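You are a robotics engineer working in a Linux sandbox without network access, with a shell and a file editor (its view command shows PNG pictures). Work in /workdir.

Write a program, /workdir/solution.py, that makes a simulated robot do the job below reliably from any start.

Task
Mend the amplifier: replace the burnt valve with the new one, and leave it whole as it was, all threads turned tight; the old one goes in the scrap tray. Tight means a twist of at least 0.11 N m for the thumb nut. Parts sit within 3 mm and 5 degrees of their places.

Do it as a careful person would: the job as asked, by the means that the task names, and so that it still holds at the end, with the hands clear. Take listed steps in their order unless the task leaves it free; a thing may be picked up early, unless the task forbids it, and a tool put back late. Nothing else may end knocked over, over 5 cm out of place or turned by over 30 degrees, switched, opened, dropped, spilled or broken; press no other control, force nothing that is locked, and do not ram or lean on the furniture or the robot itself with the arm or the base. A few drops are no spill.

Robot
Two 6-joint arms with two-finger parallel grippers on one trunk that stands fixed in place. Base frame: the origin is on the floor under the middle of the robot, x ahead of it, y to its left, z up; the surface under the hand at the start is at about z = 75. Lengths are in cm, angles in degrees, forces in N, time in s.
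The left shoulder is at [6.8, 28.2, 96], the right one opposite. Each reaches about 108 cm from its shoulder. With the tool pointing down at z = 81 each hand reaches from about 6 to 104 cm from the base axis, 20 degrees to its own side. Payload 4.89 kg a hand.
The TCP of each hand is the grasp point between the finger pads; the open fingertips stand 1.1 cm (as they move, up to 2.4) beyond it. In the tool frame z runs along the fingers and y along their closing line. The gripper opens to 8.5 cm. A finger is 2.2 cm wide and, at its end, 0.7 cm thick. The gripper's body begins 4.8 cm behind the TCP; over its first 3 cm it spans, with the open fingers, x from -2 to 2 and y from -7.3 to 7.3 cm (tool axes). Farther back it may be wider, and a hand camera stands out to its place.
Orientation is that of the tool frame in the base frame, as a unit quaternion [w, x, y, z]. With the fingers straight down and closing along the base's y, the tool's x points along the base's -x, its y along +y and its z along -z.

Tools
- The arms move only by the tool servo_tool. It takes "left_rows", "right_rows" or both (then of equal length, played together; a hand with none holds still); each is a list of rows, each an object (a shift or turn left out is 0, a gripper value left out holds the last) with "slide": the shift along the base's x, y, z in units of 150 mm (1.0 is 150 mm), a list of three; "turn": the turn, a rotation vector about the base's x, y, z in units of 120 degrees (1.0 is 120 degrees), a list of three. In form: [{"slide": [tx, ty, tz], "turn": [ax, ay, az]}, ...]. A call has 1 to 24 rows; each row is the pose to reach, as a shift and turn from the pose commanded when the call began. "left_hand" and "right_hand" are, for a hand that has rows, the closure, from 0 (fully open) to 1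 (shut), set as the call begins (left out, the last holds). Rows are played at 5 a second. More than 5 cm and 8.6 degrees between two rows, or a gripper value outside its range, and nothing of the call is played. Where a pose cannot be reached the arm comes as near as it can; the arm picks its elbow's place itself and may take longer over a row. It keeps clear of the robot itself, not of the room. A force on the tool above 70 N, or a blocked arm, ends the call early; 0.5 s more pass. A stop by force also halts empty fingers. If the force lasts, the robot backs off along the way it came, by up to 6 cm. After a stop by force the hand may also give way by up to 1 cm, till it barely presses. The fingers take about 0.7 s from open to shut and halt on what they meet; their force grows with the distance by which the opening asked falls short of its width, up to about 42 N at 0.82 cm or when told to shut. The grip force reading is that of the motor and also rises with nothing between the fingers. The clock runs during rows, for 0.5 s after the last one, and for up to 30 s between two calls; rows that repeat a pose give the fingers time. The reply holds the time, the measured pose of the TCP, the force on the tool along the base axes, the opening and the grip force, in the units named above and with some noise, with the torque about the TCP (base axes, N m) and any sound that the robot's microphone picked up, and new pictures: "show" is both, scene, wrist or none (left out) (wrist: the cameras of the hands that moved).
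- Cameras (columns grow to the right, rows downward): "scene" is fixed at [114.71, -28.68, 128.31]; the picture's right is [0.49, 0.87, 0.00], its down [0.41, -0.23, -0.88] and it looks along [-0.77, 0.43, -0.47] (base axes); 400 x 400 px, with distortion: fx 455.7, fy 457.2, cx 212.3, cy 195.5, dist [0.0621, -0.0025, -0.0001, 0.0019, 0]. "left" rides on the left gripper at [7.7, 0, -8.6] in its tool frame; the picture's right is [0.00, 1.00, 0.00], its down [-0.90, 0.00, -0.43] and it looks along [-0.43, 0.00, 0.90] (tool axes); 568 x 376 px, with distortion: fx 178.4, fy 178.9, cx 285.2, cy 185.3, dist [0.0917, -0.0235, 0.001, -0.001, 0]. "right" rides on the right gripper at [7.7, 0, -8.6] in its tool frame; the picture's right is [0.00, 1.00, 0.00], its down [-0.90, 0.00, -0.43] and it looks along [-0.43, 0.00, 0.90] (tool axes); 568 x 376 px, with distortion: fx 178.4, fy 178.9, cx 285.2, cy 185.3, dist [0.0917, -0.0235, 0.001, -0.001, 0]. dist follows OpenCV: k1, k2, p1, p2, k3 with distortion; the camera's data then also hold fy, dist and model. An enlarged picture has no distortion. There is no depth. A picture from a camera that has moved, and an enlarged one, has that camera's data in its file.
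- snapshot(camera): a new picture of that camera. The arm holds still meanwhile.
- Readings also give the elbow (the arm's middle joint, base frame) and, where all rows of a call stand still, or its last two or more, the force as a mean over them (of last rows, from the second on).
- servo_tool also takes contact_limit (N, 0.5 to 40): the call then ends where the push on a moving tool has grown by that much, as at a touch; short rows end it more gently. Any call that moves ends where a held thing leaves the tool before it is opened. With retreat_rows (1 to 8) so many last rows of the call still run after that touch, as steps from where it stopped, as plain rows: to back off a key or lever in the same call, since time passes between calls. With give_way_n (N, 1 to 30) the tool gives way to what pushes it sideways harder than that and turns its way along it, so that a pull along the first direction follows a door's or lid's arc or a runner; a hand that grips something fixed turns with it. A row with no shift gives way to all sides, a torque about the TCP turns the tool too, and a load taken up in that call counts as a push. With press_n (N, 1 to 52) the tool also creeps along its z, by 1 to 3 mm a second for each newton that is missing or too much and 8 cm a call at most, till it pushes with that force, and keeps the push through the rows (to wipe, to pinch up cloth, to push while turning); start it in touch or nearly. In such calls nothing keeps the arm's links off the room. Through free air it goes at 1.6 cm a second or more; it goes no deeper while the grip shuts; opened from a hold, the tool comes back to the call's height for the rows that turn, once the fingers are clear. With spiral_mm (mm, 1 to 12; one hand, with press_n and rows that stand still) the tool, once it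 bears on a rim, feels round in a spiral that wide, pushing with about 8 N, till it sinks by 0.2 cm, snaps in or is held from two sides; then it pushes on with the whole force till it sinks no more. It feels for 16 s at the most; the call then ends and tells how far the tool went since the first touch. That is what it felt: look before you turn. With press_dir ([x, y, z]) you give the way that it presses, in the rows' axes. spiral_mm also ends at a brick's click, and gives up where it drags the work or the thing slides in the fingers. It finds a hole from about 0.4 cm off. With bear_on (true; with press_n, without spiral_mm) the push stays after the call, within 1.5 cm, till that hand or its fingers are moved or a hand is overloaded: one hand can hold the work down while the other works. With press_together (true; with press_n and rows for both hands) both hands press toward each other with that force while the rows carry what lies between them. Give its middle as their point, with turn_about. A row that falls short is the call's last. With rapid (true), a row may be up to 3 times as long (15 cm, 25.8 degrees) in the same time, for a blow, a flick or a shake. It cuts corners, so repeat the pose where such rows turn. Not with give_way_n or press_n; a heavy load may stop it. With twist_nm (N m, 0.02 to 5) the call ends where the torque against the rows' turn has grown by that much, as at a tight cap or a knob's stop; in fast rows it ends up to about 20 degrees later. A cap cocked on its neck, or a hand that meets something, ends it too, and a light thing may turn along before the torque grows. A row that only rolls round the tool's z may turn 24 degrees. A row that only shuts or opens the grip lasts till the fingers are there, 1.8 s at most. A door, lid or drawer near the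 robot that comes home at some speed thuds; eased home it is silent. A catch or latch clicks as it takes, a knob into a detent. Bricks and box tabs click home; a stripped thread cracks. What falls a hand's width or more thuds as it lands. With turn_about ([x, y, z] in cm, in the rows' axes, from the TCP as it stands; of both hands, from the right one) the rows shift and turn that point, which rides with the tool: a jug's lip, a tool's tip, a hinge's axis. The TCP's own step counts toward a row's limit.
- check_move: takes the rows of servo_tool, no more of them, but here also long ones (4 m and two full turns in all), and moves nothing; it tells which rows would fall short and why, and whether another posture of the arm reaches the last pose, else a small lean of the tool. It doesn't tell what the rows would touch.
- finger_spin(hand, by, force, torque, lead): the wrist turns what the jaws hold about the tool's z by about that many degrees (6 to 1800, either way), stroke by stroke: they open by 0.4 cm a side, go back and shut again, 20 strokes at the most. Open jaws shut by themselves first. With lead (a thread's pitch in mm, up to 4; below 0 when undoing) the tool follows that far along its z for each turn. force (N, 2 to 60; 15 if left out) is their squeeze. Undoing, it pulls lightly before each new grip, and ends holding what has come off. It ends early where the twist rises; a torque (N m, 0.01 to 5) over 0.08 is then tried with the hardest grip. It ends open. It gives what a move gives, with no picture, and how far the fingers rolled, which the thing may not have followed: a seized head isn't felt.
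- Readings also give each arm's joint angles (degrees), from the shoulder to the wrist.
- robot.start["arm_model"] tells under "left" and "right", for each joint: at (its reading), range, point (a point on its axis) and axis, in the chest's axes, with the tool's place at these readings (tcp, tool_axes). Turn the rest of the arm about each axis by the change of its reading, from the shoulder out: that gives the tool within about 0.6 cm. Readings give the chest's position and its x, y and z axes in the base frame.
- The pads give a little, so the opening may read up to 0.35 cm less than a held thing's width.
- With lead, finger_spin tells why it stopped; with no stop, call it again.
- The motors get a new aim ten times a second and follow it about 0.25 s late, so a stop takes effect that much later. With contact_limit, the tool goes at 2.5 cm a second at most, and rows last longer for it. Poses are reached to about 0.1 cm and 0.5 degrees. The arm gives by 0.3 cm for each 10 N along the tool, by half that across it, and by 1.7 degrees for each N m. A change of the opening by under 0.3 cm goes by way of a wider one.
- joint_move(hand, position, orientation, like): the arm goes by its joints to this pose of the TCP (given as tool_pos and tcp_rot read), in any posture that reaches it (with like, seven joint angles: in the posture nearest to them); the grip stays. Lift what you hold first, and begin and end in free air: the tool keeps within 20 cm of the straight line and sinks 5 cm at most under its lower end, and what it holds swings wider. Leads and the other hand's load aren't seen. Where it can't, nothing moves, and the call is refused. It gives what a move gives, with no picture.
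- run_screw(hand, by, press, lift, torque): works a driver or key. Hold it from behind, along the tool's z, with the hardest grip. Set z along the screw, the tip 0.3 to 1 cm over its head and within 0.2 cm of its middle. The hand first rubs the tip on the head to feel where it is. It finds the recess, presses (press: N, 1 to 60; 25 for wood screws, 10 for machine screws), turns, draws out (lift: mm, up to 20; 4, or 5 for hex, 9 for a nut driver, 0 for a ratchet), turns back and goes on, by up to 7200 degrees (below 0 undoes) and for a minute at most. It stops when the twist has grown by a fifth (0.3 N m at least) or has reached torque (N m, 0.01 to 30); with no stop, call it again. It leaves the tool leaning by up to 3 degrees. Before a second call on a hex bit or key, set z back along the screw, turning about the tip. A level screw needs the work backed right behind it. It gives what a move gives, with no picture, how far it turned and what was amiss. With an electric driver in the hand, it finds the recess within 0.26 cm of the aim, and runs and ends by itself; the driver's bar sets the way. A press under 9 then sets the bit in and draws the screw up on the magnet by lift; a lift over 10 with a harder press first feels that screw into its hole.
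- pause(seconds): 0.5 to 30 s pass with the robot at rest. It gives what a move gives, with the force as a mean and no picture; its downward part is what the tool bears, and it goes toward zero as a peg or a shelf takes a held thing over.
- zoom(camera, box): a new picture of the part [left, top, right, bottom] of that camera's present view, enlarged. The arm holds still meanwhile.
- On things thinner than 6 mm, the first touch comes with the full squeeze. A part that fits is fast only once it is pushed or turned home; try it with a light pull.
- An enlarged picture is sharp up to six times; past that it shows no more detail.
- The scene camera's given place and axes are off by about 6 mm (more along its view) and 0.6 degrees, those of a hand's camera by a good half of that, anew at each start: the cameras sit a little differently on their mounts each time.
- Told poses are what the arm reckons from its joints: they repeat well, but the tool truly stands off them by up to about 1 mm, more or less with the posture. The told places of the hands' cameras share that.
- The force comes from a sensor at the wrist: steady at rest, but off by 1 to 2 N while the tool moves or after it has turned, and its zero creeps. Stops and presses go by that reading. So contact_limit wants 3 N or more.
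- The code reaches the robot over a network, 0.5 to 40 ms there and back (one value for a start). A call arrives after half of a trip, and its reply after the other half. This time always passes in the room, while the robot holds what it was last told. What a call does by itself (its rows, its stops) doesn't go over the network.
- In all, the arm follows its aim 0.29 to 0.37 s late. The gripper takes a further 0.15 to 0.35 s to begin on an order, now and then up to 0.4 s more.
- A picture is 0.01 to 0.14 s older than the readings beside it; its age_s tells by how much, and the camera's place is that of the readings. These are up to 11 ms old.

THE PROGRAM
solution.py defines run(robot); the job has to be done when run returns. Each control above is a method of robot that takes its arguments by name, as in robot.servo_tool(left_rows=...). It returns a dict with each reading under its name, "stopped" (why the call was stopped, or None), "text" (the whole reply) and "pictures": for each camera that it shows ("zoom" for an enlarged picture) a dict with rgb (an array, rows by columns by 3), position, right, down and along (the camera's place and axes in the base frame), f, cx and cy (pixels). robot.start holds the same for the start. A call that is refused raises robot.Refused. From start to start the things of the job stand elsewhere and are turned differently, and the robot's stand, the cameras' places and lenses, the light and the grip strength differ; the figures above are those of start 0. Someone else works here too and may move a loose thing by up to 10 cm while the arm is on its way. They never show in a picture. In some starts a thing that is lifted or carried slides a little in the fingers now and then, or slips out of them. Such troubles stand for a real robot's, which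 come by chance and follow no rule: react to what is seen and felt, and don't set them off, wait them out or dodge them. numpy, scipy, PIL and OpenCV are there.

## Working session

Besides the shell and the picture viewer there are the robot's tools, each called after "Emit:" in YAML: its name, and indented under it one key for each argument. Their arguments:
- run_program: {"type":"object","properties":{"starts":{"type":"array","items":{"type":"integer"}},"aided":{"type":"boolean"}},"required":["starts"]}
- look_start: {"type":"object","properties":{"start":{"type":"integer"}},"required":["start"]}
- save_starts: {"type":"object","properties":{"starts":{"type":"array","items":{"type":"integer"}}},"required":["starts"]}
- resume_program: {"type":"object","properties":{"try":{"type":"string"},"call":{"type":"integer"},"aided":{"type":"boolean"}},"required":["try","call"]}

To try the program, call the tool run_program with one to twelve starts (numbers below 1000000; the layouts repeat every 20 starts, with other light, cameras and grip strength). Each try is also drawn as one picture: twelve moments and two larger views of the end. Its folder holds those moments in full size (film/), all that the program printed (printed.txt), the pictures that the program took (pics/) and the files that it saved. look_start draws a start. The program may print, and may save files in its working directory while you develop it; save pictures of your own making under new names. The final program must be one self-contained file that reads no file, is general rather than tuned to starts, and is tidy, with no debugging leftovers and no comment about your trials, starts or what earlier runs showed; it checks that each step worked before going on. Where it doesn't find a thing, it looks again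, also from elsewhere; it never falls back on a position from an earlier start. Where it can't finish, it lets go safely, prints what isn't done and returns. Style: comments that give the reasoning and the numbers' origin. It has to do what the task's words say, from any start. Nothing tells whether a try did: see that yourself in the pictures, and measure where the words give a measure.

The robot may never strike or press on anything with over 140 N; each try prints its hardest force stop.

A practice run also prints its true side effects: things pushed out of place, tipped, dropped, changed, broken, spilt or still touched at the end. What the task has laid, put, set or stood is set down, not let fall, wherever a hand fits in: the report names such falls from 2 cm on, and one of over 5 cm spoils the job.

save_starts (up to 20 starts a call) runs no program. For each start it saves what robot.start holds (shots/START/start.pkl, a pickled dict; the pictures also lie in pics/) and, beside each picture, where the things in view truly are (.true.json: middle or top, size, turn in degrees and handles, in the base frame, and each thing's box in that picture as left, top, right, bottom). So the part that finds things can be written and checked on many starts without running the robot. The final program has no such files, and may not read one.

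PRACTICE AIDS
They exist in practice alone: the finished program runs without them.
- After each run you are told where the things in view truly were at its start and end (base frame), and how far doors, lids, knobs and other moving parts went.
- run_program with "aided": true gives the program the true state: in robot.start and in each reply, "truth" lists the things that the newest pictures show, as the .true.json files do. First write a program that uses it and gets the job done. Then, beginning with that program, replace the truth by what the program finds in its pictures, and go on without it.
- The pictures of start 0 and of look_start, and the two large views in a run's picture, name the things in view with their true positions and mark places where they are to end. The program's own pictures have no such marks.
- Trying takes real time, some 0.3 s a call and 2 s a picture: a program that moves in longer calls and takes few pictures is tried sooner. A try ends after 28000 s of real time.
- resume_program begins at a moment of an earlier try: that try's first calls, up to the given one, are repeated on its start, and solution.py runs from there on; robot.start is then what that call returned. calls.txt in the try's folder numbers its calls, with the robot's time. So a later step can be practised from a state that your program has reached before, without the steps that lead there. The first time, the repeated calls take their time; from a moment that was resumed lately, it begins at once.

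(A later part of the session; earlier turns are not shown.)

```bash
cd /workdir && cat src/g_job.py; cat dev/trace.py
```

```text
# ---------------------------------------------------------------- handling

ROOM = 1.4      # the jaws open this much wider than a part
SQUEEZE = 0.8   # and shut this much narrower, which gives about their full force
STEEPEST = 60   # the hand's largest lean, camera up: there its wrist just clears the bench
TIGHT = 0.2     # N m: well over the 0.11 asked, and about where the pads begin to slip
# Where a part stands on a rim, it is tried at these shifts; the nut fits within 0.12 cm of its stud.
FEEL_ROUND = [np.zeros(3)] + [turn(a * Z) @ (r * X) for r, n in ((0.15, 6), (0.3, 10)) for a in np.arange(n) * 360 / n]


class Job(Workplace):
    def __init__(self, robot):
        super().__init__(robot)
        self.bumps = []          # poses at which the hand met something unforeseen

    def risk(self, hand, opening, part):
        """How much of the hand, and of the camera's line of sight, would be within 1 cm of something."""
        corners = hand_parts(opening)
        lines = np.linspace(corners[:, 0], corners[:, 1], 6)
        skin = np.concatenate([lines, (lines + np.roll(lines, 1, axis=2)) / 2]).reshape(-1, 3)
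        points = hand(np.concatenate([skin, np.linspace(self.arm.camera.t, 2 * Z, 12)]))
        gaps = np.min([thing.gap(points) for thing in self.standing(but=part)], axis=0)
        # The clutter's outline is rough, so it counts for less.
        risk = np.sum(np.maximum(0, 1 - gaps) ** 2) + 5 * np.sum(gaps == 0)
        risk += 0.1 * np.sum(np.maximum(0, 1 - self.clutter.query(points)[0]) ** 2)
        return risk + 10 * sum(span(hand.t, bump.t) < 3 and angle(hand.R[:, 0], bump.R[:, 0]) < 25
                               for bump in self.bumps)

    def best(self, hands, part, costs=None):
        """Of these poses of the hand, the clearest that the arm reaches; little rolling breaks ties."""
        arm, opening = self.arm, 2 * part.radius + ROOM
        rated = [(self.risk(hand, opening, part) + cost + abs(arm.posture(hand)[1]) / 1000, k)
                 for k, (hand, cost) in enumerate(zip(hands, costs or itertools.repeat(0))) if arm.reaches(hand)]
        if not rated:
            raise Failure(f'the arm does not reach where the {part.name} needs it')
        return hands[min(rated)[1]]

    def descend(self, goal):
        if self.arm.feel(goal):
            self.bumps.append(goal)
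            raise Setback('the hand met something on its way down')

    def grips(self, part):
        """The poses in which the hand can take the part, and what speaks against each."""
        pose, (height, beyond) = part.pose, part.hold
        point = pose(height * Z)
        if not part.round:
            turns = [(pose.R @ hand_at(point, yaw).R, 0) for yaw in (-90, 90)]
        elif pose.tilt < 10:
            turns = [(hand_at(point, yaw).R, 0) for yaw in range(0, 360, 15)]
        elif pose.tilt > 170:
            turns = [(hand_at(point, yaw, -30).R, 0) for yaw in range(0, 360, 15)]
        else:
            # The jaws shut across its axis. With the camera down at the part's top end, the hand can
            # then swing it upright; any other grip only serves to carry it to where there is room.
            yaw = heading(pose.R[:, 2]) + 180
            options = [(yaw, -lean) for lean in (30, 15, 0, -15)] + [(yaw + 180, lean) for lean in (15, 0)]
            turns = [(hand_at(point, *option).R, 0 if option == (yaw, -30) or pose.tilt < 55 else 3) for option in options]
        hands = []
        for R, _ in turns:
            hand = Pose(point - beyond * R[:, 2], R)
            lowest = hand(hand_parts(2 * part.radius)[0, 0])[:, 2].min()
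            hands.append(hand + max(0, part.middle()[2] - part.depth(pose.R) + 0.2 - lowest) * Z)
        return hands, [cost for _, cost in turns]

    def reach_for(self, part):
        """Ends with the open jaws round the part. It is looked at from just above and again from
        there, since it may be moved while the hand is on its way."""
        arm = self.arm
        hand = self.best(*self.grips(part)[:1], part, self.grips(part)[1])
        grip = part.pose.inverse() @ hand
        above = (part.middle()[2] + part.depth(part.pose.R) + 3.6 - hand.t[2]) * Z
        self.travel(hand, 2 * part.radius + ROOM)
        self.descend(hand + above)
        self.glance(part)
        arm.move(part.pose @ grip + above)
        self.descend(part.pose @ grip)
        self.glance(part)
        self.descend(part.pose @ grip)

    def take(self, part):
        """Ends with the part in the fingers, clear of where it was."""
        self.choose_arm(*self.stations(part))
        arm, screwed = self.arm, part in self.nuts and part.fitted
        self.reach_for(part)
        if screwed:
            self.unscrew(part)
        else:
            arm.jaws(2 * part.radius - SQUEEZE)
        if abs(arm.opening - 2 * part.radius) > 0.4:
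            part.lost = True
            raise Setback(f'the jaws did not shut on the {part.name}')
        held = arm.pose.inverse() @ part.pose
        # The jaws have centred the part between them.
        arm.load, arm.held, part.fitted = part, held + -held(part.hold[0] * Z)[1] * Y, False
        # The valve leaves its socket at 10 N, the other parts with less.
        if arm.feel(arm.pose + part.height * Z, force=25):
            part.fitted = part in self.nuts
            raise Setback(f'the {part.name} is stuck')
        self.rise()

    def stations(self, part):
        """The poses that one arm has to reach to deal with this part."""
        places = [part.middle(), self.amplifier.pose(part.home.t)]
        hands = [hand_at(level(place, self.clear_height())) for place in places]
        return hands + [hand_at(self.tray.middle(), 180, STEEPEST)] * (part is self.burnt)

    def check_hold(self):
        """Sees how the load sits in the fingers. The camera looks along the plane in which it can slide
        and so judges that plane poorly; a slide straight down is believed unless more fits clearly better."""
        arm, part = self.arm, self.arm.load
        hand, was = arm.pose, arm.pose @ arm.held
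        views = [arm.look(part.middle(was), part.extent + 1.5, past_load=False)]
        down = search(views, part.shape, [was], lattice(1.2, 0.03, [hand.R[:, 2]]), 0.05)
        free = search(views, part.shape, turned(part, was, [hand.R[:, 1]], 10),
                      lattice(1.2, 0.06, hand.R.T[[0, 2]]), 0.06)
        down, simple = fit(views, part.shape, hand.inverse() @ down, (HELD / 10, 0.05, 0.3, HELD, HELD, HELD), hand)
        free, better = fit(views, part.shape, hand.inverse() @ free, (0.2, 0.05, 0.2, HELD, 2, HELD), hand)
        arm.held = free if better > simple + 0.1 else down

    def slant(self):
        """The lean at which the hand would hold its load upright."""
        axis = self.arm.held.R[:, 2]
        return math.degrees(math.atan2(axis[0], -axis[2]))

    def fetch(self, part):
        """Ends with the part upright in the fingers. One that has fallen over is stood up on the bench
        first, a quarter turn at a time."""
        for _ in range(5):
            if self.amplifier.lost or part.lost and part.fitted:
                self.find(self.amplifier)
                part.lost &= not (part.fitted and self.inspect(part, part.pose))
            if not self.arm.load:
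                if part.lost:
                    self.find(part)
                self.take(part)
            self.check_hold()
            if abs(self.slant()) < 20:
                return
            self.park(part)
        raise Setback(f'the {part.name} would not stand up')

    def set_down(self, hand):
        """Lowers the load until it bears on what is under it, which should be about here, and lets go."""
        arm = self.arm
        self.travel(hand)
        touched = arm.feel(hand + 0.8 * Z) or arm.feel(hand + -1.2 * Z, pace=0.1)
        if not touched or arm.pose.t[2] > hand.t[2] + 1.5:
            self.bumps.append(hand)
            raise Setback(f'the {arm.load.name} did not come down where it should')
        self.release()
        self.rise()

    def release(self):
        part = self.arm.let_go()
        self.arm.jaws(2 * part.radius + ROOM)

    def park(self, part):
        """Sets the load down on the bench where there is most room, upright if the grip allows it."""
        arm = self.arm
        lean = STEEPEST + 3 - (STEEPEST + 3 - self.slant()) % 90
        spots = self.work_area(1)
        outline = np.outer(np.linspace(-1, 1, 7), self.amplifier.pose.R[:, 1]) * (part.half_length - part.radius)
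        points = (spots[:, None] + outline).reshape(-1, 3)
        # The fifth nearest point of the clutter, since a stain on the mat may have left a few.
        gaps = [self.clutter.query(points, [5])[0][:, 0], *(thing.gap(points) for thing in self.standing())]
        room = np.min(gaps, axis=0).reshape(len(spots), -1).min(1) - part.radius
        merit = np.minimum(room, 6) - 0.05 * np.linalg.norm(spots - self.amplifier.pose.t, axis=1)
        spot = next(spot for spot in spots[np.argsort(-merit)]
                    if arm.posture(hand_at(spot + 24 * Z))[0] > 1 and all(span(spot, b.t) > 5 for b in self.bumps))
        if part.round:
            # A leaning hand keeps its wrist on the robot's side, where the bench ends.
            yaws = range(135, 226, 15) if lean > 20 else range(0, 360, 15)
            turns = [hand_at(spot, yaw, lean).R @ arm.held.R for yaw in yaws]
        else:
            turns = [self.amplifier.pose.R]
        hand = self.best([(part.resting(R) + spot) @ arm.held.inverse() for R in turns], part)
        self.set_down(hand)
        part.pose = hand @ arm.held

    def clear_away(self, part):
        self.fetch(part)
        self.park(part)

    def discard(self, part):
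        """Lays the valve in the tray: leaning far over, its foot is set down and the rest follows."""
        if part.pose and not part.fitted and not self.arm.load and self.in_tray(part):
            return
        self.fetch(part)
        arm, tray = self.arm, self.tray
        if not self.inspect(tray, tray.pose):
            self.find(tray)
        turns = [hand_at(tray.pose.t, yaw, STEEPEST - 3).R @ arm.held.R for yaw in range(135, 226, 15)]
        hand = self.best([(part.resting(R) + tray.pose(0.4 * Z)) @ arm.held.inverse() for R in turns], part)
        self.travel(hand)
        self.descend(hand + 4 * Z)
        was = tray.pose.t
        self.glance(tray)
        self.set_down(hand + (tray.pose.t - was))
        part.lost = True
        if not self.in_tray(part):
            raise Setback(f'the {part.name} is not in the tray')

    def in_tray(self, part):
        if part.lost:
            self.find(part)
        return np.all(abs(self.tray.pose.inverse()(part.middle())) < (5.2, 3.95, 3.5))

    # ---- putting together

    def aim(self, part):
        """The hand's pose with the load at its home, after a fresh look at what it has to fit."""
        arm, amplifier = self.arm, self.amplifier
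        home = amplifier.pose @ part.home
        yaws = range(0, 360, 15) if part.round else [0]
        hand = self.best([home @ Pose(R=turn(yaw * Z)) @ arm.held.inverse() for yaw in yaws], part)
        if part is self.guard:
            left, right = (self.sight(STUD, way * STUD_AT, 13.5, hand) for way in (1, -1))
            self.place_amplifier(Pose((left + right) / 2, turn((heading(left - right) - 90) * Z)))
        else:
            offset = level(part.home.t)
            shape, height = (STUD, 13.5) if part in self.nuts else (SOCKET, 4.8)
            if part is self.can:
                shape, height = SEATED_VALVE, 7
            self.place_amplifier(amplifier.pose + (self.sight(shape, offset, height, hand) - amplifier.pose(offset)))
        goal = amplifier.pose @ part.home
        if part.round:
            goal = Pose(goal.t, hand.R @ arm.held.R)
        self.travel(goal @ arm.held.inverse())
        self.check_hold()
        if part.round:
            goal = Pose(goal.t, turn((goal.yaw if False else heading((arm.pose.R @ arm.held.R)[:, 0])) * Z))
        return goal @ arm.held.inverse()

    def seat(self, part, rim, force, has_taken):
        """Lowers the load to its home. If it is off, it stops on a rim that much higher."""
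        arm, hand = self.arm, self.aim(part)
        for shift in FEEL_ROUND:
            over = hand + shift + (rim + 0.4) * Z
            arm.move(Pose(level(over.t, max(arm.pose.t[2], over.t[2])), over.R))
            if arm.feel(over) and arm.pose.t[2] > over.t[2] + 0.6:
                raise Setback(f'the {part.name} met something over its place')
            # The arm gives by 0.03 cm for each newton.
            arm.feel(hand + shift + -(0.4 + 0.03 * force) * Z, force, pace=0.1)
            if has_taken(arm.pose.t[2] - hand.t[2]):
                return
            arm.feel(Pose(level(arm.pose.t, over.t[2]), arm.pose.R), force=15)
        raise Setback(f'the {part.name} did not go home')

    def confirm(self, part):
        """Checks that the part sits at its home: within 0.2 cm and 3 degrees, to leave a margin."""
        home = self.amplifier.pose @ part.home
        self.rise()
        part.lost = True
        if not self.inspect(part, home):
            raise Setback(f'the {part.name} is not seen at its place')
        if np.linalg.norm(part.pose.t - home.t) > 0.22 or part.pose.tilt > 3:
            raise Setback(f'the {part.name} does not sit right')
        part.fitted = True

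    def put_back(self, part, rim, force):
        self.fetch(part)
        self.seat(part, rim, force, lambda high: high < rim / 2)
        self.release()
        self.confirm(part)

    def unscrew(self, nut):
        arm = self.arm
        start = arm.pose.t[2]
        for _ in range(3):
            arm.spin(by=-1800, force=40, lead=-0.8)
            nut.pose = nut.pose + (arm.pose.t[2] - start) * Z
            start = arm.pose.t[2]
            if 'come off' in arm.told:
                return
        raise Setback(f'the {nut.name} does not come off')

    def start_thread(self, high):
        """Turns the nut on by one stroke about its own axis; it has taken if it withstands a light pull."""
        arm = self.arm
        if high > 0.3:
            return False
        way = -1 if arm.posture(arm.pose)[1] > -20 else 1
        axis = (arm.pose @ arm.held).t - arm.pose.t
        rows = [np.r_[0, 0, -0.002 * k, 0, 0, -8 * k] for k in range(1, 25)]
        arm.play(rows, turn_about=axis.tolist())
        arm.expect_no_stop()
        return arm.feel(arm.pose + 0.4 * Z, force=4, pace=0.1)

    def screw_on(self, nut):
        if not nut.fitted:
            self.fetch(nut)
            self.seat(nut, 0.85, 3.5, lambda high: self.start_thread(high - 0.45))
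            self.release()
        arm = self.arm
        stud = self.amplifier.pose(nut.home.t)
        arm.move(hand_at(level(stud, nut.pose.t[2] + 2.6), heading(-arm.pose.R[:, 0])))
        for _ in range(3):
            arm.spin(by=1800, force=15, torque=TIGHT, lead=0.8)
            if arm.stopped:
                break
        arm.jaws(2 * nut.radius - SQUEEZE)
        for _ in range(8):
            arm.roll(-3)
        arm.jaws(2 * nut.radius + ROOM)
        self.confirm(nut)

    # ---- the whole

    def withdraw(self):
        """After a setback: straight up, with the load if it comes along freely."""
        arm = self.arm
        if arm.load and not arm.feel(arm.pose + Z, force=15):
            return self.rise()
        if arm.load:
            arm.let_go().lost = True
        arm.jaws(min(arm.opening + 1, 8.5))
        self.rise()

    def persist(self, step, *arguments):
        troubled = False
        for _ in range(8):
            try:
                if troubled:
                    self.withdraw()
                return step(*arguments)
            except Setback as setback:
                print(f'{setback}; trying again')
                troubled = True
        raise Failure('too many setbacks')

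    def steps(self):
        """Rims: the socket stands 0.5 over the seated valve's foot, the can's skirt 0.8, and the studs
        1.2 over the guard's plate. Forces: the valve snaps in at 12 N and the can at 4."""
        return [('find the things', self.take_stock),
                *((f'take off the {part.name}', self.clear_away, part) for part in (*self.nuts, self.guard, self.can)),
                ('lay the burnt valve in the tray', self.discard, self.burnt),
                ('plug in the new valve', self.put_back, self.valve, 0.5, 18),
                ('put the can back', self.put_back, self.can, 0.8, 8),
                ('put the guard back', self.put_back, self.guard, 1.2, 4),
                *((f'screw the {nut.name} tight', self.screw_on, nut) for nut in self.nuts),
                ('take the hand away', lambda: self.retire(self.arm))]


def run(robot):
    job = Job(robot)
    steps = job.steps()
    try:
        while steps:
            job.persist(*steps[0][1:])
            steps.pop(0)
        print('The amplifier is mended.')
    except (Failure, robot.Refused) as failure:
        print(f'Stopped: {failure}. Not done: {"; ".join(step[0] for step in steps)}.')


# ---- development only
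import pickle, time as _time
class Logged:
    def __init__(self, robot):
        self._r, self.start, self.Refused = robot, robot.start, robot.Refused
        self._f = open('log.pkl', 'wb'); self.n = -1; self.clock = 0; self.truth = {}
        self._put('start', {}, robot.start)
    def _put(self, name, kw, r):
        self.n += 1; self.clock = r.get('clock', self.clock)
        if r.get('truth'): self.truth = r['truth']
        d = dict(r)
        d['pictures'] = {c: {**p, 'rgb': cv2.imencode('.png', p['rgb'])[1]} for c, p in r.get('pictures', {}).items()}
        pickle.dump((name, '/'.join(_stack[-2:]), kw, d), self._f); self._f.flush()
        heard = [l for l in r['text'].split('\n') if 'heard' in l]
        if r['stopped'] or heard or name == 'finger_spin':
            s = 'right' if 'right_rows' in kw or kw.get('hand') == 'right' else 'left'
            _note(f"! {name} {(r['stopped'] or '')[:70]} {heard} pos {r[s + '_tool_pos']} F {r[s + '_wrist_force']} T {r[s + '_ft_torque'][2]} w {r[s + '_width']}")
    def __getattr__(self, name):
        fn = getattr(self._r, name)
        def call(**kw):
            r = fn(**kw); self._put(name, kw, r); return r
        return call
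_stack = []; _R = []; _ev = []
def _note(s): print(f"{_R[0].n:4d} {_R[0].clock:6.1f} " + ' ' * len(_stack) + s, file=_ev[0], flush=True)
def _show(x):
    if isinstance(x, Pose): return f"[{x.t[0]:.2f} {x.t[1]:.2f} {x.t[2]:.2f} y{x.yaw:.1f} t{x.tilt:.1f}]"
    if isinstance(x, Thing): return x.name
    if isinstance(x, (float, np.floating)): return f"{x:.2f}"
    if isinstance(x, np.ndarray) and x.size < 7: return str(np.round(x, 2))
    if isinstance(x, (bool, int, str, np.bool_)): return str(x)
    if isinstance(x, tuple): return ' '.join(map(_show, x))
    return ''
_TRUE = {'guard': 'valve guard', 'can': 'screening can', 'left nut': 'thumb nut', 'right nut': 'thumb nut'}
def _err(th, pose):
    ts = [t for t in _R[0].truth if t['name'] == _TRUE.get(th.name, th.name) and 'centre' in t]
    if not ts or pose is None: return ''
    mid = pose((2.85 if 'valve' in th.name else 6.95 if th.name == 'amplifier' else th.height / 2) * Z + (3 * X if th.name == 'amplifier' else 0))
    t = min(ts, key=lambda t: np.linalg.norm(mid - t['centre']))
    return f" ERR {th.name} {np.round(mid - t['centre'], 2)} tilt {pose.tilt:.1f}/{t.get('tilt')}"
def _wrap(owner, name):
    fn = getattr(owner, name)
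    def wrapped(self, *a, **k):
        th = next((x for x in a if isinstance(x, Thing)), None)
        _note(f"{name} {_show(a)}"); _stack.append(name + (':' + th.name if th else ''))
        try: out = fn(self, *a, **k)
        except Exception as e:
            _stack.pop(); _note(f"{name} RAISED {e}"); raise
        _stack.pop()
        if name == 'check_hold': _note(f"= held {_show(self.arm.held)} slant {self.slant():.1f}" + _err(self.arm.load, self.arm.pose @ self.arm.held))
        elif name in ('glance', 'inspect'): _note(f"= {_show(out)} {_show(th.pose)}" + _err(th, th.pose))
        elif _show(out): _note(f"= {_show(out)}")
        return out
    setattr(owner, name, wrapped)
for _n in 'calibrate find inspect glance sight survey retire'.split(): _wrap(Workplace, _n)
for _n in 'best take check_hold park discard seat confirm unscrew start_thread screw_on withdraw set_down tighten'.split():
    if hasattr(Job, _n): _wrap(Job, _n)
_fit, _scan, _run = fit, scan, run
def fit(*a, **k):
    out = _fit(*a, **k)
    if not _stack or not _stack[-1].startswith('calibrate'): _note(f"fit {_show(out)}")
    return out
def scan(*a, **k):
    t = _time.process_time(); out = _scan(*a, **k); _note(f"scan {_time.process_time() - t:.1f}s {_show(tuple(out))}"); return out
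def run(robot):
    _ev.append(open('events.txt', 'w')); _R.append(Logged(robot))
    (experiment if 'experiment' in globals() else _run)(_R[0])
```

```bash
cd /workdir && cat dev/ev.sh dev/show.py dev/vis.py dev/x2.py; ls runs | tail -5; ls runs/017_start0; wc -l runs/017_start0/events.txt; cut -c1-170 runs/017_start0/events.txt | grep -v "fit \[" | sed -n 1,140p
```

```text
#!/bin/sh
# ev.sh run from to [exclude-regex]
awk -v a=$2 -v b=$3 '$1>=a && $1<=b' /workdir/runs/$1/events.txt | sed 's/servo_tool stopped in row//; s/(left hand): the force on the tool changed by as m[uch]*//; s/  */ /g' | grep -v -E "${4:-^$}" | cut -c1-170
import sys; sys.path.insert(0,'/workdir/dev')
from lg import *
def grid(ims,n,scale=1.0,out='/workdir/view/m.png'):
    w=max(i.shape[1] for i,_ in ims);h=max(i.shape[0] for i,_ in ims);w=int(w*scale);h=int(h*scale)
    G=np.zeros((h*((len(ims)+n-1)//n),w*n,3),np.uint8)
    for k,(i,t) in enumerate(ims):
        if i.ndim==2: i=np.dstack([i]*3)
        i=cv2.resize(np.ascontiguousarray(i).astype(np.uint8),None,fx=scale,fy=scale,interpolation=cv2.INTER_AREA if scale<1 else cv2.INTER_CUBIC)[:h,:w].copy()
        cv2.putText(i,t,(3,12),0,0.42,(255,255,0),1,cv2.LINE_AA)
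        G[(k//n)*h:(k//n)*h+i.shape[0],(k%n)*w:(k%n)*w+i.shape[1]]=i
    cv2.imwrite(out,G[...,::-1])
if __name__=='__main__':
    # show.py ncols scale run[,run] tag[,tag]
    ims=[]
    for r in sys.argv[3].split(','):
        for i,(n,t,k,d) in enumerate(load(r)):
            if d.get('pictures') and n!='start' and any(t.startswith(x) or str(i)==x for x in sys.argv[4].split(',')):
                ims.append((pic(d)['rgb'],f'{r} {i} {t}'))
    grid(ims,int(sys.argv[1]),float(sys.argv[2])); print(len(ims))
import sys; sys.path.insert(0,'/workdir/dev')
from show import *
import glob
for f in sorted(glob.glob('/workdir/src/*.py')): exec(compile(open(f).read(),f,'exec'))
def draw(v,shape,pose,col=(0,255,255),im=None,k=2):
    im=cv2.resize(v.rgb,None,fx=k,fy=k,interpolation=cv2.INTER_CUBIC) if im is None else im
    for u in v.contour(shape,pose)[1]:
        if abs(u).max()<5000: cv2.circle(im,tuple(np.round(((u+.5)*k-.5)*8).astype(int).tolist()),6,col,-1,cv2.LINE_AA,3)
    return im
def truth(d,name): return [t for t in d.get('truth',[]) if t['name']==name]
def logs():
    M=pickle.load(open('/workdir/dev/mounts.pkl','rb'))
    for s in range(12):
        if s in (9,10): continue
        yield s,load('014_start0' if s==0 else f'015_start{s}'),M[s]
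def view(d,q):
    v=View(pic(d)); v.camera=v.told@Pose().nudged(q[:6]); return v
def tool(d,side='left'):
    w=d[side+'_tcp_rot']; return Pose(d[side+'_tool_pos'],Rotation.from_quat([*w[1:],w[0]]).as_matrix())
def tagged(L,tag):
    last=None
    for n,t,k,d in L:
        if 'clock' in d: last=d
        if t==tag and k.get('camera')=='left': yield d,last
def experiment(robot):
    np.set_printoptions(suppress=True, linewidth=200, precision=2)
    W = Job(robot); L, R = W.arms
    robot.pause(seconds=2); L.read(robot.pause(seconds=1)); aim = L.pose
    print('start drift', W.arms[0].pose.way_to(Arm(robot, 'left').pose))
    def go(goal, n, ease=True, **kw):
        nonlocal aim
        way = aim.way_to(goal)
        L.play(np.outer(eased(n) if ease else np.arange(1, n + 1) / n, way), **kw); aim = goal
        out = [aim.way_to(L.pose)]
        for k in range(3):
            L.read(robot.pause(seconds=0.7)); out.append(aim.way_to(L.pose))
        print(np.round(way[:3], 2), ' '.join(f'{o[:3]}{np.linalg.norm(o[3:]):.2f}' for o in out))
    P = hand_at([72, 22, 100], -90)
    go(P, 20); go(P + 5 * Y, 2); go(P, 2); go(P + 5 * Y, 5); go(P, 5); go(P + -6 * Z, 12, False, contact_limit=4)
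    P = P + -6 * Z
    for s in (0.15 * X, -0.15 * X, 0.15 * Y, -0.15 * Y, 0 * Y): go(P + s, 1)
    go(P + -1.5 * Z, 15, False, contact_limit=4)
015_start9
016_start0
016_start2
017_start0
018_start0
calls.txt
events.txt
film
film.png
log.pkl
pics
printed.txt
solution.py
651 runs/017_start0/events.txt
   0    0.0 retire 
   1    3.3 retire 
  11   18.8 scan 1.3s [60.50 13.50 86.50 y0.0 t0.0] [61.00 15.50 86.50 y0.0 t0.0]
  11   18.8 calibrate [60.50 13.50 86.50 y0.0 t0.0]
  24   37.5 = [61.04 12.98 86.54 y-0.1 t0.0]
  24   37.5 survey 
  48   67.1 find scrap tray 
  48   67.1  scan 0.9s [65.04 -7.02 75.04 y-90.0 t0.0] [65.04 -2.52 75.04 y-90.0 t0.0] [65.04 -9.02 75.04 y-90.0 t0.0] [79.54 2.48 75.04 y-60.0 t0.0]
  48   67.1  inspect scrap tray [65.04 -7.02 75.04 y-90.0 t0.0]
  56   80.4  = True [65.04 -7.05 74.98 y-90.2 t0.0] ERR scrap tray [ 0.04 -0.05 -0.02] tilt 0.0/0
  56   80.4 find new valve 
  56   80.4  scan 28.2s [58.74 28.48 75.04 y0.0 t0.0] [65.04 29.98 80.37 y180.0 t180.0] [77.13 15.24 76.08 y-12.0 t90.0] [78.54 15.28 80.37 y180.0 t180.0]
  56   80.4  inspect new valve [58.74 28.48 75.04 y0.0 t0.0]
  64  120.3  = True [58.81 28.46 75.03 y-1.6 t0.0] ERR new valve [ 0.11 -0.04  0.08] tilt 0.0/0
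  64  120.3 take left nut
  64  120.3  best  left nut 
  64  120.3  = [61.06 21.48 90.64 y180.0 t180.0]
  67  126.3  glance left nut
  68  126.3  =  [61.09 21.49 88.04 y-0.1 t0.0] ERR left nut [ 0.09 -0.01  0.08] tilt 0.0/0
  70  129.2  glance left nut
  71  129.2  =  [61.09 21.50 88.04 y-0.1 t0.0] ERR left nut [0.09 0.   0.08] tilt 0.0/0
  72  130.2  unscrew left nut
  73  198.7   ! finger_spin  [] pos [60.94, 21.48, 91.01] F [1.6, 1.7, -1.1] T -0.01 w 3.26
  74  262.1   ! finger_spin  [] pos [61.09, 21.45, 91.26] F [1.0, 1.6, -1.2] T -0.02 w 3.26
  75  324.1   ! finger_spin it has come off its thread and is still held [] pos [60.98, 21.54, 91.91] F [1.4, 1.8, -2.0] T -0.03 w 2.21
  76  325.3 check_hold 
  77  325.3 = held [0.39 -0.04 1.54 y-47.4 t140.6] slant 39.4 ERR left nut [ 0.67 -0.48  1.2 ] tilt 39.1/1
  77  325.3 park left nut
  77  325.3  best  left nut
  77  325.3  = [57.12 37.86 75.99 y-45.0 t140.6]
  77  325.3  set_down [57.12 37.86 75.99 y-45.0 t140.6]
  80  335.9   ! servo_tool stopped in row 10 (left hand): the force on the tool changed by as muc [] pos [57.19, 37.86, 77.94] F [0.1, -0.1, 0.1] T 0.02 w 2.21
  80  335.9  set_down RAISED the left nut did not come down where it should
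  80  335.9 park RAISED the left nut did not come down where it should
  80  335.9 withdraw 
  82  339.0 check_hold 
  83  339.0 = held [0.39 -0.05 1.50 y-47.4 t140.6] slant 39.4 ERR left nut [-0.06  0.19  1.47] tilt 0.4/36
  83  339.0 park left nut
  83  339.0  best  left nut
  83  339.0  = [61.12 39.84 75.96 y-45.0 t140.6]
  83  339.0  set_down [61.12 39.84 75.96 y-45.0 t140.6]
  86  348.4   ! servo_tool stopped in row 10 (left hand): the force on the tool changed by as muc [] pos [61.2, 39.76, 77.93] F [0.2, -0.5, 0.0] T 0.01 w 2.21
  86  348.4  set_down RAISED the left nut did not come down where it should
  86  348.4 park RAISED the left nut did not come down where it should
  86  348.4 withdraw 
  88  351.4 check_hold 
  89  351.4 = held [0.39 -0.05 1.49 y-47.4 t140.6] slant 39.4 ERR left nut [-0.09  0.14  1.56] tilt 0.8/35
  89  351.4 park left nut
  89  351.4  best  left nut
  89  351.4  = [66.13 40.83 75.95 y-45.0 t140.6]
  89  351.4  set_down [66.13 40.83 75.95 y-45.0 t140.6]
  92  361.0   ! servo_tool stopped in row 10 (left hand): the force on the tool changed by as muc [] pos [66.15, 40.83, 77.91] F [0.1, -0.2, 0.0] T 0.02 w 2.21
  92  361.0  set_down RAISED the left nut did not come down where it should
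  92  361.0 park RAISED the left nut did not come down where it should
  92  361.0 withdraw 
  94  364.0 check_hold 
  95  364.0 = held [0.39 -0.06 1.48 y-47.4 t140.6] slant 39.4 ERR left nut [-0.09  0.16  1.46] tilt 0.2/33
  95  364.0 park left nut
  95  364.0  best  left nut
  95  364.0  = [56.13 43.82 75.95 y-45.0 t140.6]
  95  364.0  set_down [56.13 43.82 75.95 y-45.0 t140.6]
  98  374.0   ! servo_tool stopped in row 10 (left hand): the force on the tool changed by as muc [] pos [56.19, 43.79, 77.84] F [0.2, 0.2, -0.2] T -0.04 w 2.21
  98  374.0  set_down RAISED the left nut did not come down where it should
  98  374.0 park RAISED the left nut did not come down where it should
  98  374.0 withdraw 
 100  377.1 check_hold 
 101  377.1 = held [0.39 -0.08 1.49 y-47.4 t140.6] slant 39.4 ERR left nut [-0.01  0.17  1.45] tilt 0.6/27
 101  377.1 park left nut
 101  377.1  best  left nut
 101  377.1  = [60.11 45.81 75.95 y-45.0 t140.6]
 101  377.1  set_down [60.11 45.81 75.95 y-45.0 t140.6]
 104  386.4   ! servo_tool stopped in row 10 (left hand): the force on the tool changed by as muc [] pos [60.13, 45.78, 77.77] F [0.2, 0.0, -0.4] T -0.01 w 2.21
 104  386.4  set_down RAISED the left nut did not come down where it should
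 104  386.4 park RAISED the left nut did not come down where it should
 104  386.4 withdraw 
 106  389.5 check_hold 
 107  389.5 = held [0.25 -0.05 1.89 y-45.2 t146.9] slant 33.1 ERR left nut [0.04 0.12 1.11] tilt 6.0/24
 107  389.5 park left nut
 107  389.5  best  left nut
 107  389.5  = [65.13 46.83 76.49 y-45.0 t146.9]
 107  389.5  set_down [65.13 46.83 76.49 y-45.0 t146.9]
 110  399.1   ! servo_tool stopped in row 9 (left hand): the force on the tool changed by as much [] pos [65.1, 46.82, 77.81] F [0.4, 0.1, -0.2] T -0.04 w 2.21
 112  402.8 take left nut
 112  402.8  best  left nut 
 112  402.8  = [66.04 45.98 77.65 y-165.0 t180.0]
 116  414.1  glance left nut
 117  414.1  =  [65.95 46.12 75.05 y-4.7 t0.6] ERR left nut [0.04 0.01 0.09] tilt 0.6/0
 119  417.1  glance left nut
 120  417.1  =  [65.93 46.10 75.05 y-4.7 t0.6] ERR left nut [ 0.03 -0.01  0.09] tilt 0.6/0
 124  423.3 check_hold 
 125  423.3 = held [0.01 -0.01 2.68 y-160.4 t179.0] slant 0.8 ERR left nut [ 0.13 -0.02 -0.05] tilt 0.6/0
 125  423.3 park left nut
 125  423.3  best  left nut
 125  423.3  = [66.08 46.01 77.72 y-165.0 t179.2]
 125  423.3  set_down [66.08 46.01 77.72 y-165.0 t179.2]
 129  434.6   ! servo_tool stopped in row 11 (left hand): the force on the tool changed by as muc [] pos [66.08, 46.01, 77.69] F [0.0, 0.1, -0.1] T 0.01 w 2.21
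 131  438.1 take right nut
 131  438.1  best  right nut 
 131  438.1  = [61.02 4.48 90.64 y180.0 t180.0]
 133  443.2  glance right nut
 134  443.2  =  [61.06 4.45 88.04 y-0.1 t0.0] ERR right nut [ 0.06 -0.05  0.08] tilt 0.0/0
 136  445.9  glance right nut
 137  445.9  =  [61.06 4.43 88.04 y-0.1 t0.0] ERR right nut [ 0.06 -0.07  0.08] tilt 0.0/0
 138  446.8  unscrew right nut
 139  515.5   ! finger_spin  [] pos [61.0, 4.49, 90.87] F [1.4, 2.0, -1.0] T -0.01 w 3.26
 140  579.0   ! finger_spin  [] pos [61.01, 4.47, 90.99] F [1.6, 2.1, -0.9] T -0.01 w 3.26
 141  640.4   ! finger_spin it has come off its thread and is still held [] pos [60.97, 4.49, 91.66] F [1.3, 2.5, -1.5] T -0.01 w 2.21
 143  642.7 check_hold 
 144  642.7 = held [0.40 -0.03 1.38 y-55.0 t146.0] slant 34.0 ERR right nut [ 0.53 -0.6   1.2 ] tilt 33.3/1
 144  642.7 park right nut
 144  642.7  best  right nut
 144  642.7  = [53.29 -2.82 75.95 y45.0 t146.0]
 144  642.7  set_down [53.29 -2.82 75.95 y45.0 t146.0]
 148  657.3   ! servo_tool stopped in row 10 (left hand): the force on the tool changed by as muc [] pos [53.26, -2.79, 77.79] F [0.6, 0.1, 0.5] T -0.01 w 2.21
 148  657.3  set_down RAISED the right nut did not come down where it should
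 148  657.3 park RAISED the right nut did not come down where it should
 148  657.3 withdraw 
 150  660.3 check_hold 
 151  660.3 = held [0.40 0.04 1.43 y-55.0 t146.0] slant 34.0 ERR right nut [ 0.07 -0.01  1.36] tilt 0.4/33
 151  660.3 park right nut
 151  660.3  best  right nut
 151  660.3  = [55.21 48.21 76.00 y45.0 t146.0]
 151  660.3  set_down [55.21 48.21 76.00 y45.0 t146.0]
 155  675.4   ! servo_tool stopped in row 10 (left hand): the force on the tool changed by as muc [] pos [55.25, 48.26, 77.79] F [0.4, 0.3, 0.0] T -0.01 w 2.21
 155  675.4  set_down RAISED the right nut did not come down where it should
 155  675.4 park RAISED the right nut did not come down where it should
 155  675.4 withdraw 
 157  678.5 check_hold 
 158  678.5 = held [0.40 0.00 1.45 y-55.0 t146.0] slant 34.0 ERR right nut [0.1  0.02 1.36] tilt 0.3/32
 158  678.5 park right nut
 158  678.5  best  right nut
 158  678.5  = [58.23 52.79 76.01 y-45.0 t146.0]
 158  678.5  set_down [58.23 52.79 76.01 y-45.0 t146.0]
 162  693.9   ! servo_tool stopped in row 11 (left hand): the force on the tool changed by as muc [] pos [58.24, 52.82, 77.79] F [0.4, 0.4, 0.6] T -0.03 w 2.21
 162  693.9  set_down RAISED the right nut did not come down where it should
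 162  693.9 park RAISED the right nut did not come down where it should
 162  693.9 withdraw 
 164  696.9 check_hold 
 165  696.9 = held [0.40 -0.05 1.42 y-55.0 t146.0] slant 34.0 ERR right nut [0.11 0.03 1.31] tilt 0.3/31
 165  696.9 park right nut
```

```bash
cd /workdir && cat dev/ex3.py | cut -c1-220; cat dev/lg.py; cat dev/t13.py
```

```text
BASE = {'left': np.array([6, 42.]), 'right': np.array([6, -42.])}
def cl(w): return 1 - w / 8.5

class Stop(Exception): pass

def run(robot):
    robot = Logged(robot)
    L, R = Arm(robot, 'left'), Arm(robot, 'right')
    lens = {s: robot.start['pictures'][s] for s in ('left', 'right')}
    known = {}
    ev = open('events.txt', 'w')
    def note(*a, loud=False):
        print(*a, file=ev, flush=True)
        if loud: print(*a)
    held = {'name': None}
    def upd(r):
        nuts = [t for t in r.get('truth', []) if t['name'] == 'thumb nut']
        for t in r.get('truth', []):
            n = t['name']
            if n == 'thumb nut':
                if 'nut0' not in known:
                    if len(nuts) == 2:
                        nuts.sort(key=lambda t: -t['centre'][1]); known['nut0'], known['nut1'] = nuts
                    continue
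                n = min(('nut0', 'nut1'), key=lambda k: np.linalg.norm(np.array(known[k]['centre']) - t['centre']))
                if held['name'] in ('nut0', 'nut1'):
                    o = 'nut1' if held['name'] == 'nut0' else 'nut0'
                    n = o if np.linalg.norm(np.array(known[o]['centre']) - t['centre']) < 1 else held['name']
            if n in known and n != held['name'] and n in ('nut0', 'nut1', 'valve guard', 'new valve', 'screening can', 'burnt valve', 'scrap tray', 'amplifier', 'valve holder'):
                d = np.array(t['centre']) - known[n]['centre']
                if np.linalg.norm(d) > 0.35: note(f"MOVED t={r['clock']} {n} by {np.round(d,1)} yaw {known[n]['yaw']}->{t['yaw']} tilt {t['tilt']} L={L.pos}", loud=True)
            known[n] = t
        return r
    def at(name):
        t = known[name]; return np.array(t.get('centre', t.get('top')))
    upd(robot.start)
    def peek(A, P, mag, tag):
        robot.tag = tag
        Rc = A.rot @ np.array([[0, -0.902, -0.431], [1, 0, 0], [0, -0.431, 0.902]])
        pic = dict(lens[A.side], position=A.pos + A.rot @ CAM, right=Rc[:, 0], down=Rc[:, 1], along=Rc[:, 2])
        r = upd(zoom_at(robot, A.side, pic, P, 188 / mag)); robot.tag = ''
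        return r
    def snap(cam, tag):
        robot.tag = tag; r = upd(robot.snapshot(camera=cam)); robot.tag = ''
        return r
    def inhand(A, tag):
        n = held['name']
        if not n: return
        t = known[n]
        rel = A.rot.T @ (np.array(t['centre']) - A.pos)
        note(f"  inhand {tag} {n} t={A.last['clock']} rel={np.round(rel, 2)} tilt={t['tilt']} yaw={t['yaw']} w={A.width}")
        if held.get('rel') is not None and np.linalg.norm(rel - held['rel']) > 0.25:
            note(f"SLID {tag} {n} t={A.last['clock']} by {np.round(rel - held['rel'], 2)} tilt={t['tilt']} w={A.width} at {A.pos}", loud=True)
        held['rel'] = rel
        return rel
    def free(A, p, Rm=None, **kw):
        r = upd(A.move(p, Rm, **kw))
        if r['stopped']:
            note('STOP', r['clock'], r['stopped'], A.pos, A.force, A.width, held['name'], loud=True)
            upd(robot.pause(seconds=1.5))
            inhand(A, 'stop')
            snap(A.side, 'stop'); snap('scene', 'stop')
            if held['name']: note('  lies', known[held['name']], loud=True)
            raise Stop
        if np.linalg.norm(A.pos - A.p) > 0.15:
            note('  resync', A.pos - A.p); A.sync()
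            r = upd(A.move(p, Rm, **kw))
        inhand(A, 'move')
        return r
    def feel(A, p, lim=5, **kw):
        p0 = A.p.copy(); R0 = A.R
        r = upd(A.move(p, contact_limit=lim, **kw))
        if r['stopped']:
            d = np.array(p) - p0
            A.p = p0 + d * ((A.pos - p0) @ d) / (d @ d); A.R = R0
        note('  feel', r['clock'], r['stopped'], A.pos, A.force, [l for l in r['text'].split('\n') if 'heard' in l])
        inhand(A, 'feel')
        return r
    def roll(A, deg, dz=0.0, hand=None, wait=0, per=23.9, **kw):
        n = math.ceil(abs(deg) / per)
        rows = [{}] * wait + [{'slide': [0, 0, dz * (i + 1) / n / 15], 'turn': [0, 0, deg * (i + 1) / n / 120]} for i in range(n)]
        r = upd(A.rows(rows, hand, **kw))
        if r['stopped']:
            A.R = rz(math.degrees(math.atan2(-A.rot[1, 0], -A.rot[0, 0]))) @ DOWN; A.p = A.pos.copy()
        else: A.p = A.p + [0, 0, dz]; A.R = rz(deg) @ A.R
        return r
    def j7(A): return A.last[A.side + '_joint angles'][6] * (1 if A.side == 'left' else -1)
    def yaw(A): return math.degrees(math.atan2(-A.R[1, 0], -A.R[0, 0]))
    def toyaw(A, y):
        d = (y - yaw(A) + 180) % 360 - 180
        if abs(j7(A) + d) > 172: d -= 360 * np.sign(d)
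        if abs(d) > 0.5: roll(A, d)
    def spot(xy): return np.array([xy[0], xy[1], 0.0])
    def Z(z): return np.array([0, 0, z])
    def Y(y): return rz(y) @ DOWN
    def grip(A, name, w):
        held.update(name=name, rel=None); upd(A.move(hand=cl(w))); inhand(A, 'grip')
    def release(A, w):
        upd(A.move(hand=cl(w))); inhand(A, 'release'); held.update(name=None, rel=None)
    def travel(A, xy, z, y=None):
        if A.p[2] < z - 0.1: free(A, spot(A.p) + Z(z))
        if y is not None: toyaw(A, y)
        free(A, spot(xy) + Z(max(z, A.p[2])))
    c = spot(at('valve guard'))
    RP = [38, -30, 112]; LP = [42, 42, 110]
    free(R, RP)
    free(L, c + [0, 14, 108], DOWN, hold=1); snap('left', 'over0')
    for k in ('nut0', 'nut1'): known[k] = dict(known[k])
    studs = [c + [0, 8.5, 0], c - [0, 8.5, 0]]
    taken = []
    def park(half_v, clear, prefer):
        v = spot(at('new valve')) - c
        best = None
        for u in np.arange(-8, 3, 1.0):
            for w in np.arange(-14, 50, 1.0):
                if abs(w) - half_v < 10 + clear + 3 and (u > -8 or half_v): continue
                def dist(q): return math.hypot(q[0] - u, max(0, abs(q[1] - w) - half_v))
                if dist(v) < clear + 2.5 or dist([4, 17]) < clear + 3: continue
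                if any(math.hypot(q[0] - u, max(0, abs(q[1] - w) - half_v - h)) < clear + 2 for q, h in taken): continue
                if np.linalg.norm(c[:2] + [u, w] - BASE['left']) > 86: continue
                s = math.hypot(u - prefer[0], w - prefer[1])
                if best is None or s < best[0]: best = (s, u, w)
        taken.append((best[1:], half_v)); note('park', best)
        return c + [best[1], best[2], 0]
    def hover(A, name, z, y, w, mag, ztop):
        for k in range(3):
            p = spot(at(name))
            travel(A, p, 95, y)
            free(A, p + Z(z), hand=cl(w), hold=1); peek(A, p + Z(ztop), mag, 'hover ' + name)
            if np.linalg.norm(spot(at(name)) - p) < 0.25: return p
            free(A, p + Z(max(z, 95))); snap(A.side, 'moved ' + name)
        return p
    try:
        # nuts off
        for k in (0, 1):
            n = f'nut{k}'
            p = hover(L, n, 94, 0, 3.4, 4, 89.5)
            toyaw(L, yaw(L) - j7(L) - 165 + 0.0) if False else roll(L, -165 - j7(L))
            feel(L, p + Z(90.6))
            held.update(name=n, rel=None)
            for s in range(6):
                upd(L.move(hand=cl(1.4)))
                r = roll(L, 330, 0.0733)
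                if r['stopped']: note('stroke', r['stopped'], loud=True)
                upd(L.move(hand=cl(3.3))); roll(L, -330)
            r = upd(L.take(robot.finger_spin(hand='left', by=-600, force=30, lead=-0.8))); L.sync()
            note('spin', r['clock'], r['stopped'], L.width, L.pos)
            L.R = Y(yaw(L)); free(L, p + Z(94), Y(yaw(L)))
            peek(L, L.pos - Z(1.2), 4, 'held ' + n)
            q = park(0, 3, (-8, 8.5 - 17 * k))
            travel(L, q, 94, 0)
            free(L, q + Z(79.5)); feel(L, q + Z(77.0)); release(L, 3.4)
            free(L, q + Z(84)); peek(L, q + Z(76.5), 4, 'parked ' + n)
        # guard off
        p = hover(L, 'valve guard', 94, -90, 6.5, 2, 88)
        feel(L, p + Z(88.4)); grip(L, 'valve guard', 3.6); peek(L, L.pos, 1.6, 'gripped guard')
        free(L, p + Z(94), step=1.5); peek(L, L.pos, 1.6, 'held guard')
        g = park(10, 4, (-4, 30))
        travel(L, g, 94); free(L, g + Z(79.5)); feel(L, g + Z(76.5)); release(L, 6.5)
        free(L, g + Z(88)); peek(L, g + Z(76.5), 1.3, 'parked guard')
        # can off
        p = hover(L, 'screening can', 94, -90, 5, 2.5, 83)
        feel(L, p + Z(86.2)); grip(L, 'screening can', 2.2); peek(L, L.pos - Z(2), 3, 'gripped can')
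        free(L, p + Z(94), step=1.0); peek(L, L.pos - Z(2), 3, 'held can')
        free(L, p + [-7, 0, 94]); free(L, p + [-7, 0, 98])
        q = park(0, 3.5, (-8, 0)); travel(L, q, 98, 0)
        free(L, q + Z(84)); feel(L, q + Z(81)); release(L, 5)
        free(L, q + Z(90)); peek(L, q + Z(80), 3, 'parked can')
        free(L, q + Z(98)); travel(L, c + [0, 0, 0], 98, 0); peek(L, c + Z(82), 1.7, 'amp open')
        # burnt valve
        snap('scene', 'mid')
        tr = spot(at('scrap'))
        A = L
        if np.linalg.norm(tr[:2] - BASE['left']) > 82 and np.linalg.norm(c[:2] - BASE['right']) < 87.5:
            A = R; free(L, LP); free(R, c + [-5, -10, 100])
        p = hover(A, 'burnt valve', 94, -90 if A is L else 90, 4, 3, 84)
        feel(A, p + Z(84.6)); grip(A, 'burnt valve', 1.3); peek(A, A.pos - Z(2), 3, 'gripped burnt')
        free(A, p + Z(87), step=0.5); free(A, p + Z(96)); peek(A, A.pos - Z(2), 3, 'held burnt')
        travel(A, tr, 96, 0); peek(A, tr + Z(76), 1.7, 'over tray')
        if np.linalg.norm(spot(at('scrap')) - tr) > 0.5: tr = spot(at('scrap')); free(A, tr + Z(96))
        T = ry(-55) @ DOWN
        free(A, tr + [-2.2, 0, 88], T); free(A, tr + [-2.2, 0, 81]); feel(A, tr + [-2.2, 0, 77.5], 4); release(A, 3.6)
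        free(A, tr + [-4, 0, 88]); free(A, tr + [-2, 0, 98], DOWN); peek(A, tr + Z(76), 2.5, 'in tray'); note('burnt', known['burnt valve'], tr, loud=True)
        if A is R: free(R, RP)
        # new valve
        travel(L, c, 97, -90); free(L, c + Z(94), hold=1); peek(L, c + Z(80), 3, 'socket')
        v = spot(at('new valve')) - c
        yv = 0 if (abs(v[1]) < 18 and abs(v[0]) < 12 and v[0] < -5) or v[0] > 12 else -90
        if abs(v[1]) > 12 and v[0] > -5: yv = -90
        if v[0] > 12 and abs(v[1]) < 14: yv = 180
        p = hover(L, 'new valve', 92 , yv, 4.2, 3, 79)
        free(L, p + Z(85)); peek(L, p + Z(79), 4, 'close new valve')
        if np.linalg.norm(spot(at('new valve')) - p) > 0.25: p = hover(L, 'new valve', 85, yv, 4.2, 3, 79)
        feel(L, p + Z(80.4)); grip(L, 'new valve', 1.3); peek(L, L.pos - Z(2), 3, 'gripped new')
        travel(L, c, 97, -90); peek(L, L.pos - Z(2), 3, 'held new')
        off = spot(at('new valve') - L.pos); 
        if np.linalg.norm(off) < 0.12: off *= 0
        c = spot(at('amplifier')) - [3, 0, 0]
        free(L, c - off + Z(87)); peek(L, c + Z(81), 3, 'new over socket')
        dz = L.pos[2] - at('new valve')[2]
        feel(L, c - off + Z(82.2 + dz - 0.5), 16); release(L, 4); note('new', known['new valve'], loud=True)
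        free(L, c + Z(94), hold=1); peek(L, c + Z(82), 3, 'seated')
        # can
        p = hover(L, 'screening can', 90, 0, 5, 3, 81)
        feel(L, p + Z(82)); grip(L, 'screening can', 2.2); peek(L, L.pos - Z(2), 3, 'gripped can2')
        travel(L, c, 98, -90); peek(L, L.pos - Z(2), 3, 'held can2')
        off = spot(at('screening can') - L.pos)
        if np.linalg.norm(off) < 0.12: off *= 0
        dz = L.pos[2] - at('screening can')[2]
        free(L, c - off + Z(93.5)); feel(L, c - off + Z(82.7 + dz - 0.4), 8); release(L, 5); note('can', known['screening can'], loud=True)
        free(L, c + Z(95))
        # guard
        p = hover(L, 'valve guard', 88, -90, 6.5, 1.3, 76.5)
        feel(L, p + Z(77.6)); grip(L, 'valve guard', 3.6); peek(L, L.pos, 1.6, 'gripped guard2')
        travel(L, c, 94); peek(L, L.pos, 1.6, 'held guard2')
        off = spot(at('valve guard') - L.pos)
        if np.linalg.norm(off) < 0.12: off *= 0
        dz = L.pos[2] - at('valve guard')[2]
        free(L, c - off + Z(91.5)); feel(L, c - off + Z(87.2 + dz - 0.3), 5); release(L, 6.5); note('guard', known['valve guard'], loud=True)
        free(L, c + Z(95))
        for k in (0, 1):
            n = f'nut{k}'; s = c + [0, 8.5 - 17 * k, 0]
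            travel(L, s, 94, 0); free(L, s + Z(94), hold=1); peek(L, s + Z(88.5), 4, f'stud{k}')
            p = hover(L, n, 84, 0, 3.6, 4, 76.5)
            feel(L, p + Z(77.7)); grip(L, n, 1.4); peek(L, L.pos - Z(1.2), 4, 'gripped2 ' + n)
            travel(L, s, 94); peek(L, L.pos - Z(1.2), 4, 'held2 ' + n)
            off = spot(at(n) - L.pos)
            if np.linalg.norm(off) < 0.12: off *= 0
            roll(L, 165 - j7(L)); off = spot(at(n) - L.pos)
            if np.linalg.norm(off) < 0.12: off *= 0
            dz = L.pos[2] - at(n)[2]
            feel(L, s - off + Z(89.2 + dz - 0.3), 4); note('nut on', known[n], loud=True)
            for st in range(9):
                t0 = L.torque[2]
                r = roll(L, -330, -0.0733, twist_nm=0.2)
                note('tighten', st, r['clock'], r['stopped'], L.torque, L.force, known[n]['centre'], known[n]['yaw'])
                upd(L.move(hand=cl(3.3)))
                if r['stopped']: break
                L.p[:2] = s[:2]
                roll(L, 165 - j7(L)); upd(L.move(hand=cl(1.4)))
            held.update(name=None, rel=None)
            note('nut', st, known[n], loud=True)
            free(L, s + Z(95), Y(yaw(L))); toyaw(L, 0)
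        free(L, LP)
        snap('scene', 'end')
    except Stop:
        pass
import pickle,sys,numpy as np,cv2
def load(path):
    out=[]
    with open(path if path.endswith('.pkl') else f'/workdir/runs/{path}/log.pkl','rb') as f:
        while True:
            try: out.append(pickle.load(f))
            except EOFError: break
    return out
def pic(d,cam=None):
    ps=d['pictures']; p=dict(ps[cam] if cam else list(ps.values())[0]); p['rgb']=cv2.imdecode(p['rgb'],1)
    for k in ('position','right','down','along'): p[k]=np.array(p[k],float)
    return p
if __name__=='__main__':
    L=load(sys.argv[1]); t0,t1=float(sys.argv[2]),float(sys.argv[3]); names=sys.argv[4:]
    for i,(n,tag,kw,d) in enumerate(L):
        if t0<=d.get('clock',-1)<=t1:
            s='right' if 'right_rows' in kw or kw.get('hand')=='right' or kw.get('camera')=='right' else 'left'
            k={a:(len(b) if 'rows' in a else (round(b,2) if isinstance(b,float) else b)) for a,b in kw.items() if a not in('box','camera')}
            print(i,n[:5],tag,k,d['clock'],d[s+'_tool_pos'],'F',d[s+'_wrist_force'],'w',d[s+'_width'],'g',d[s+'_gripper_force'],(d['stopped'] or '')[:60],[l for l in d['text'].split('\n') if 'heard' in l],[(t['centre'],t['tilt']) for t in d.get('truth',[]) if t['name'] in names])
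from vis import *
from t10 import getviews,Rb
np.set_printoptions(suppress=True,linewidth=200,precision=2)
L=load('017_start0'); r=Rb(); r.start=L[0][3]; r.start['pictures']={c:pic(r.start,c) for c in ('left','right')}; A=Arm(r,'left')
m,g,a=fit_mount(getviews(L,'calibrate',None,A),GUARD,Pose([61,13,86.5]))
V=getviews(L,'seat:guard/sight',m,A)[:2]
P=[Pose([61.03,21.5,75.04]),Pose([61.03,4.5,75.04])]
best=[]
for r0 in (.45,.5,.55,.6,.65):
  for z0 in (12.5,12.6,12.7,12.8,12.9):
    sh=Shape(lathe([(r0,9),(r0,z0),(0.25,z0),(0.25,13.68),(0.16,13.89),(0,13.89)],creases=[1],gap=.1))
    res=[fit([v],sh,search([v],sh,[p],lattice(.6,.03),.03),(.1,.1,HELD,HELD,HELD,HELD),reaches=(3,2)) for v,p in zip(V,P)]
    best.append((np.mean([a for p,a in res]),r0,z0,[p.t for p,a in res],sh,res))
best.sort(key=lambda b:-b[0])
for b in best[:4]: print(b[:4])
sh,res=best[0][4:]
grid([(draw(v,sh,p)[150:600,300:1000],'') for v,(p,a) in zip(V,res)],2,1)
```

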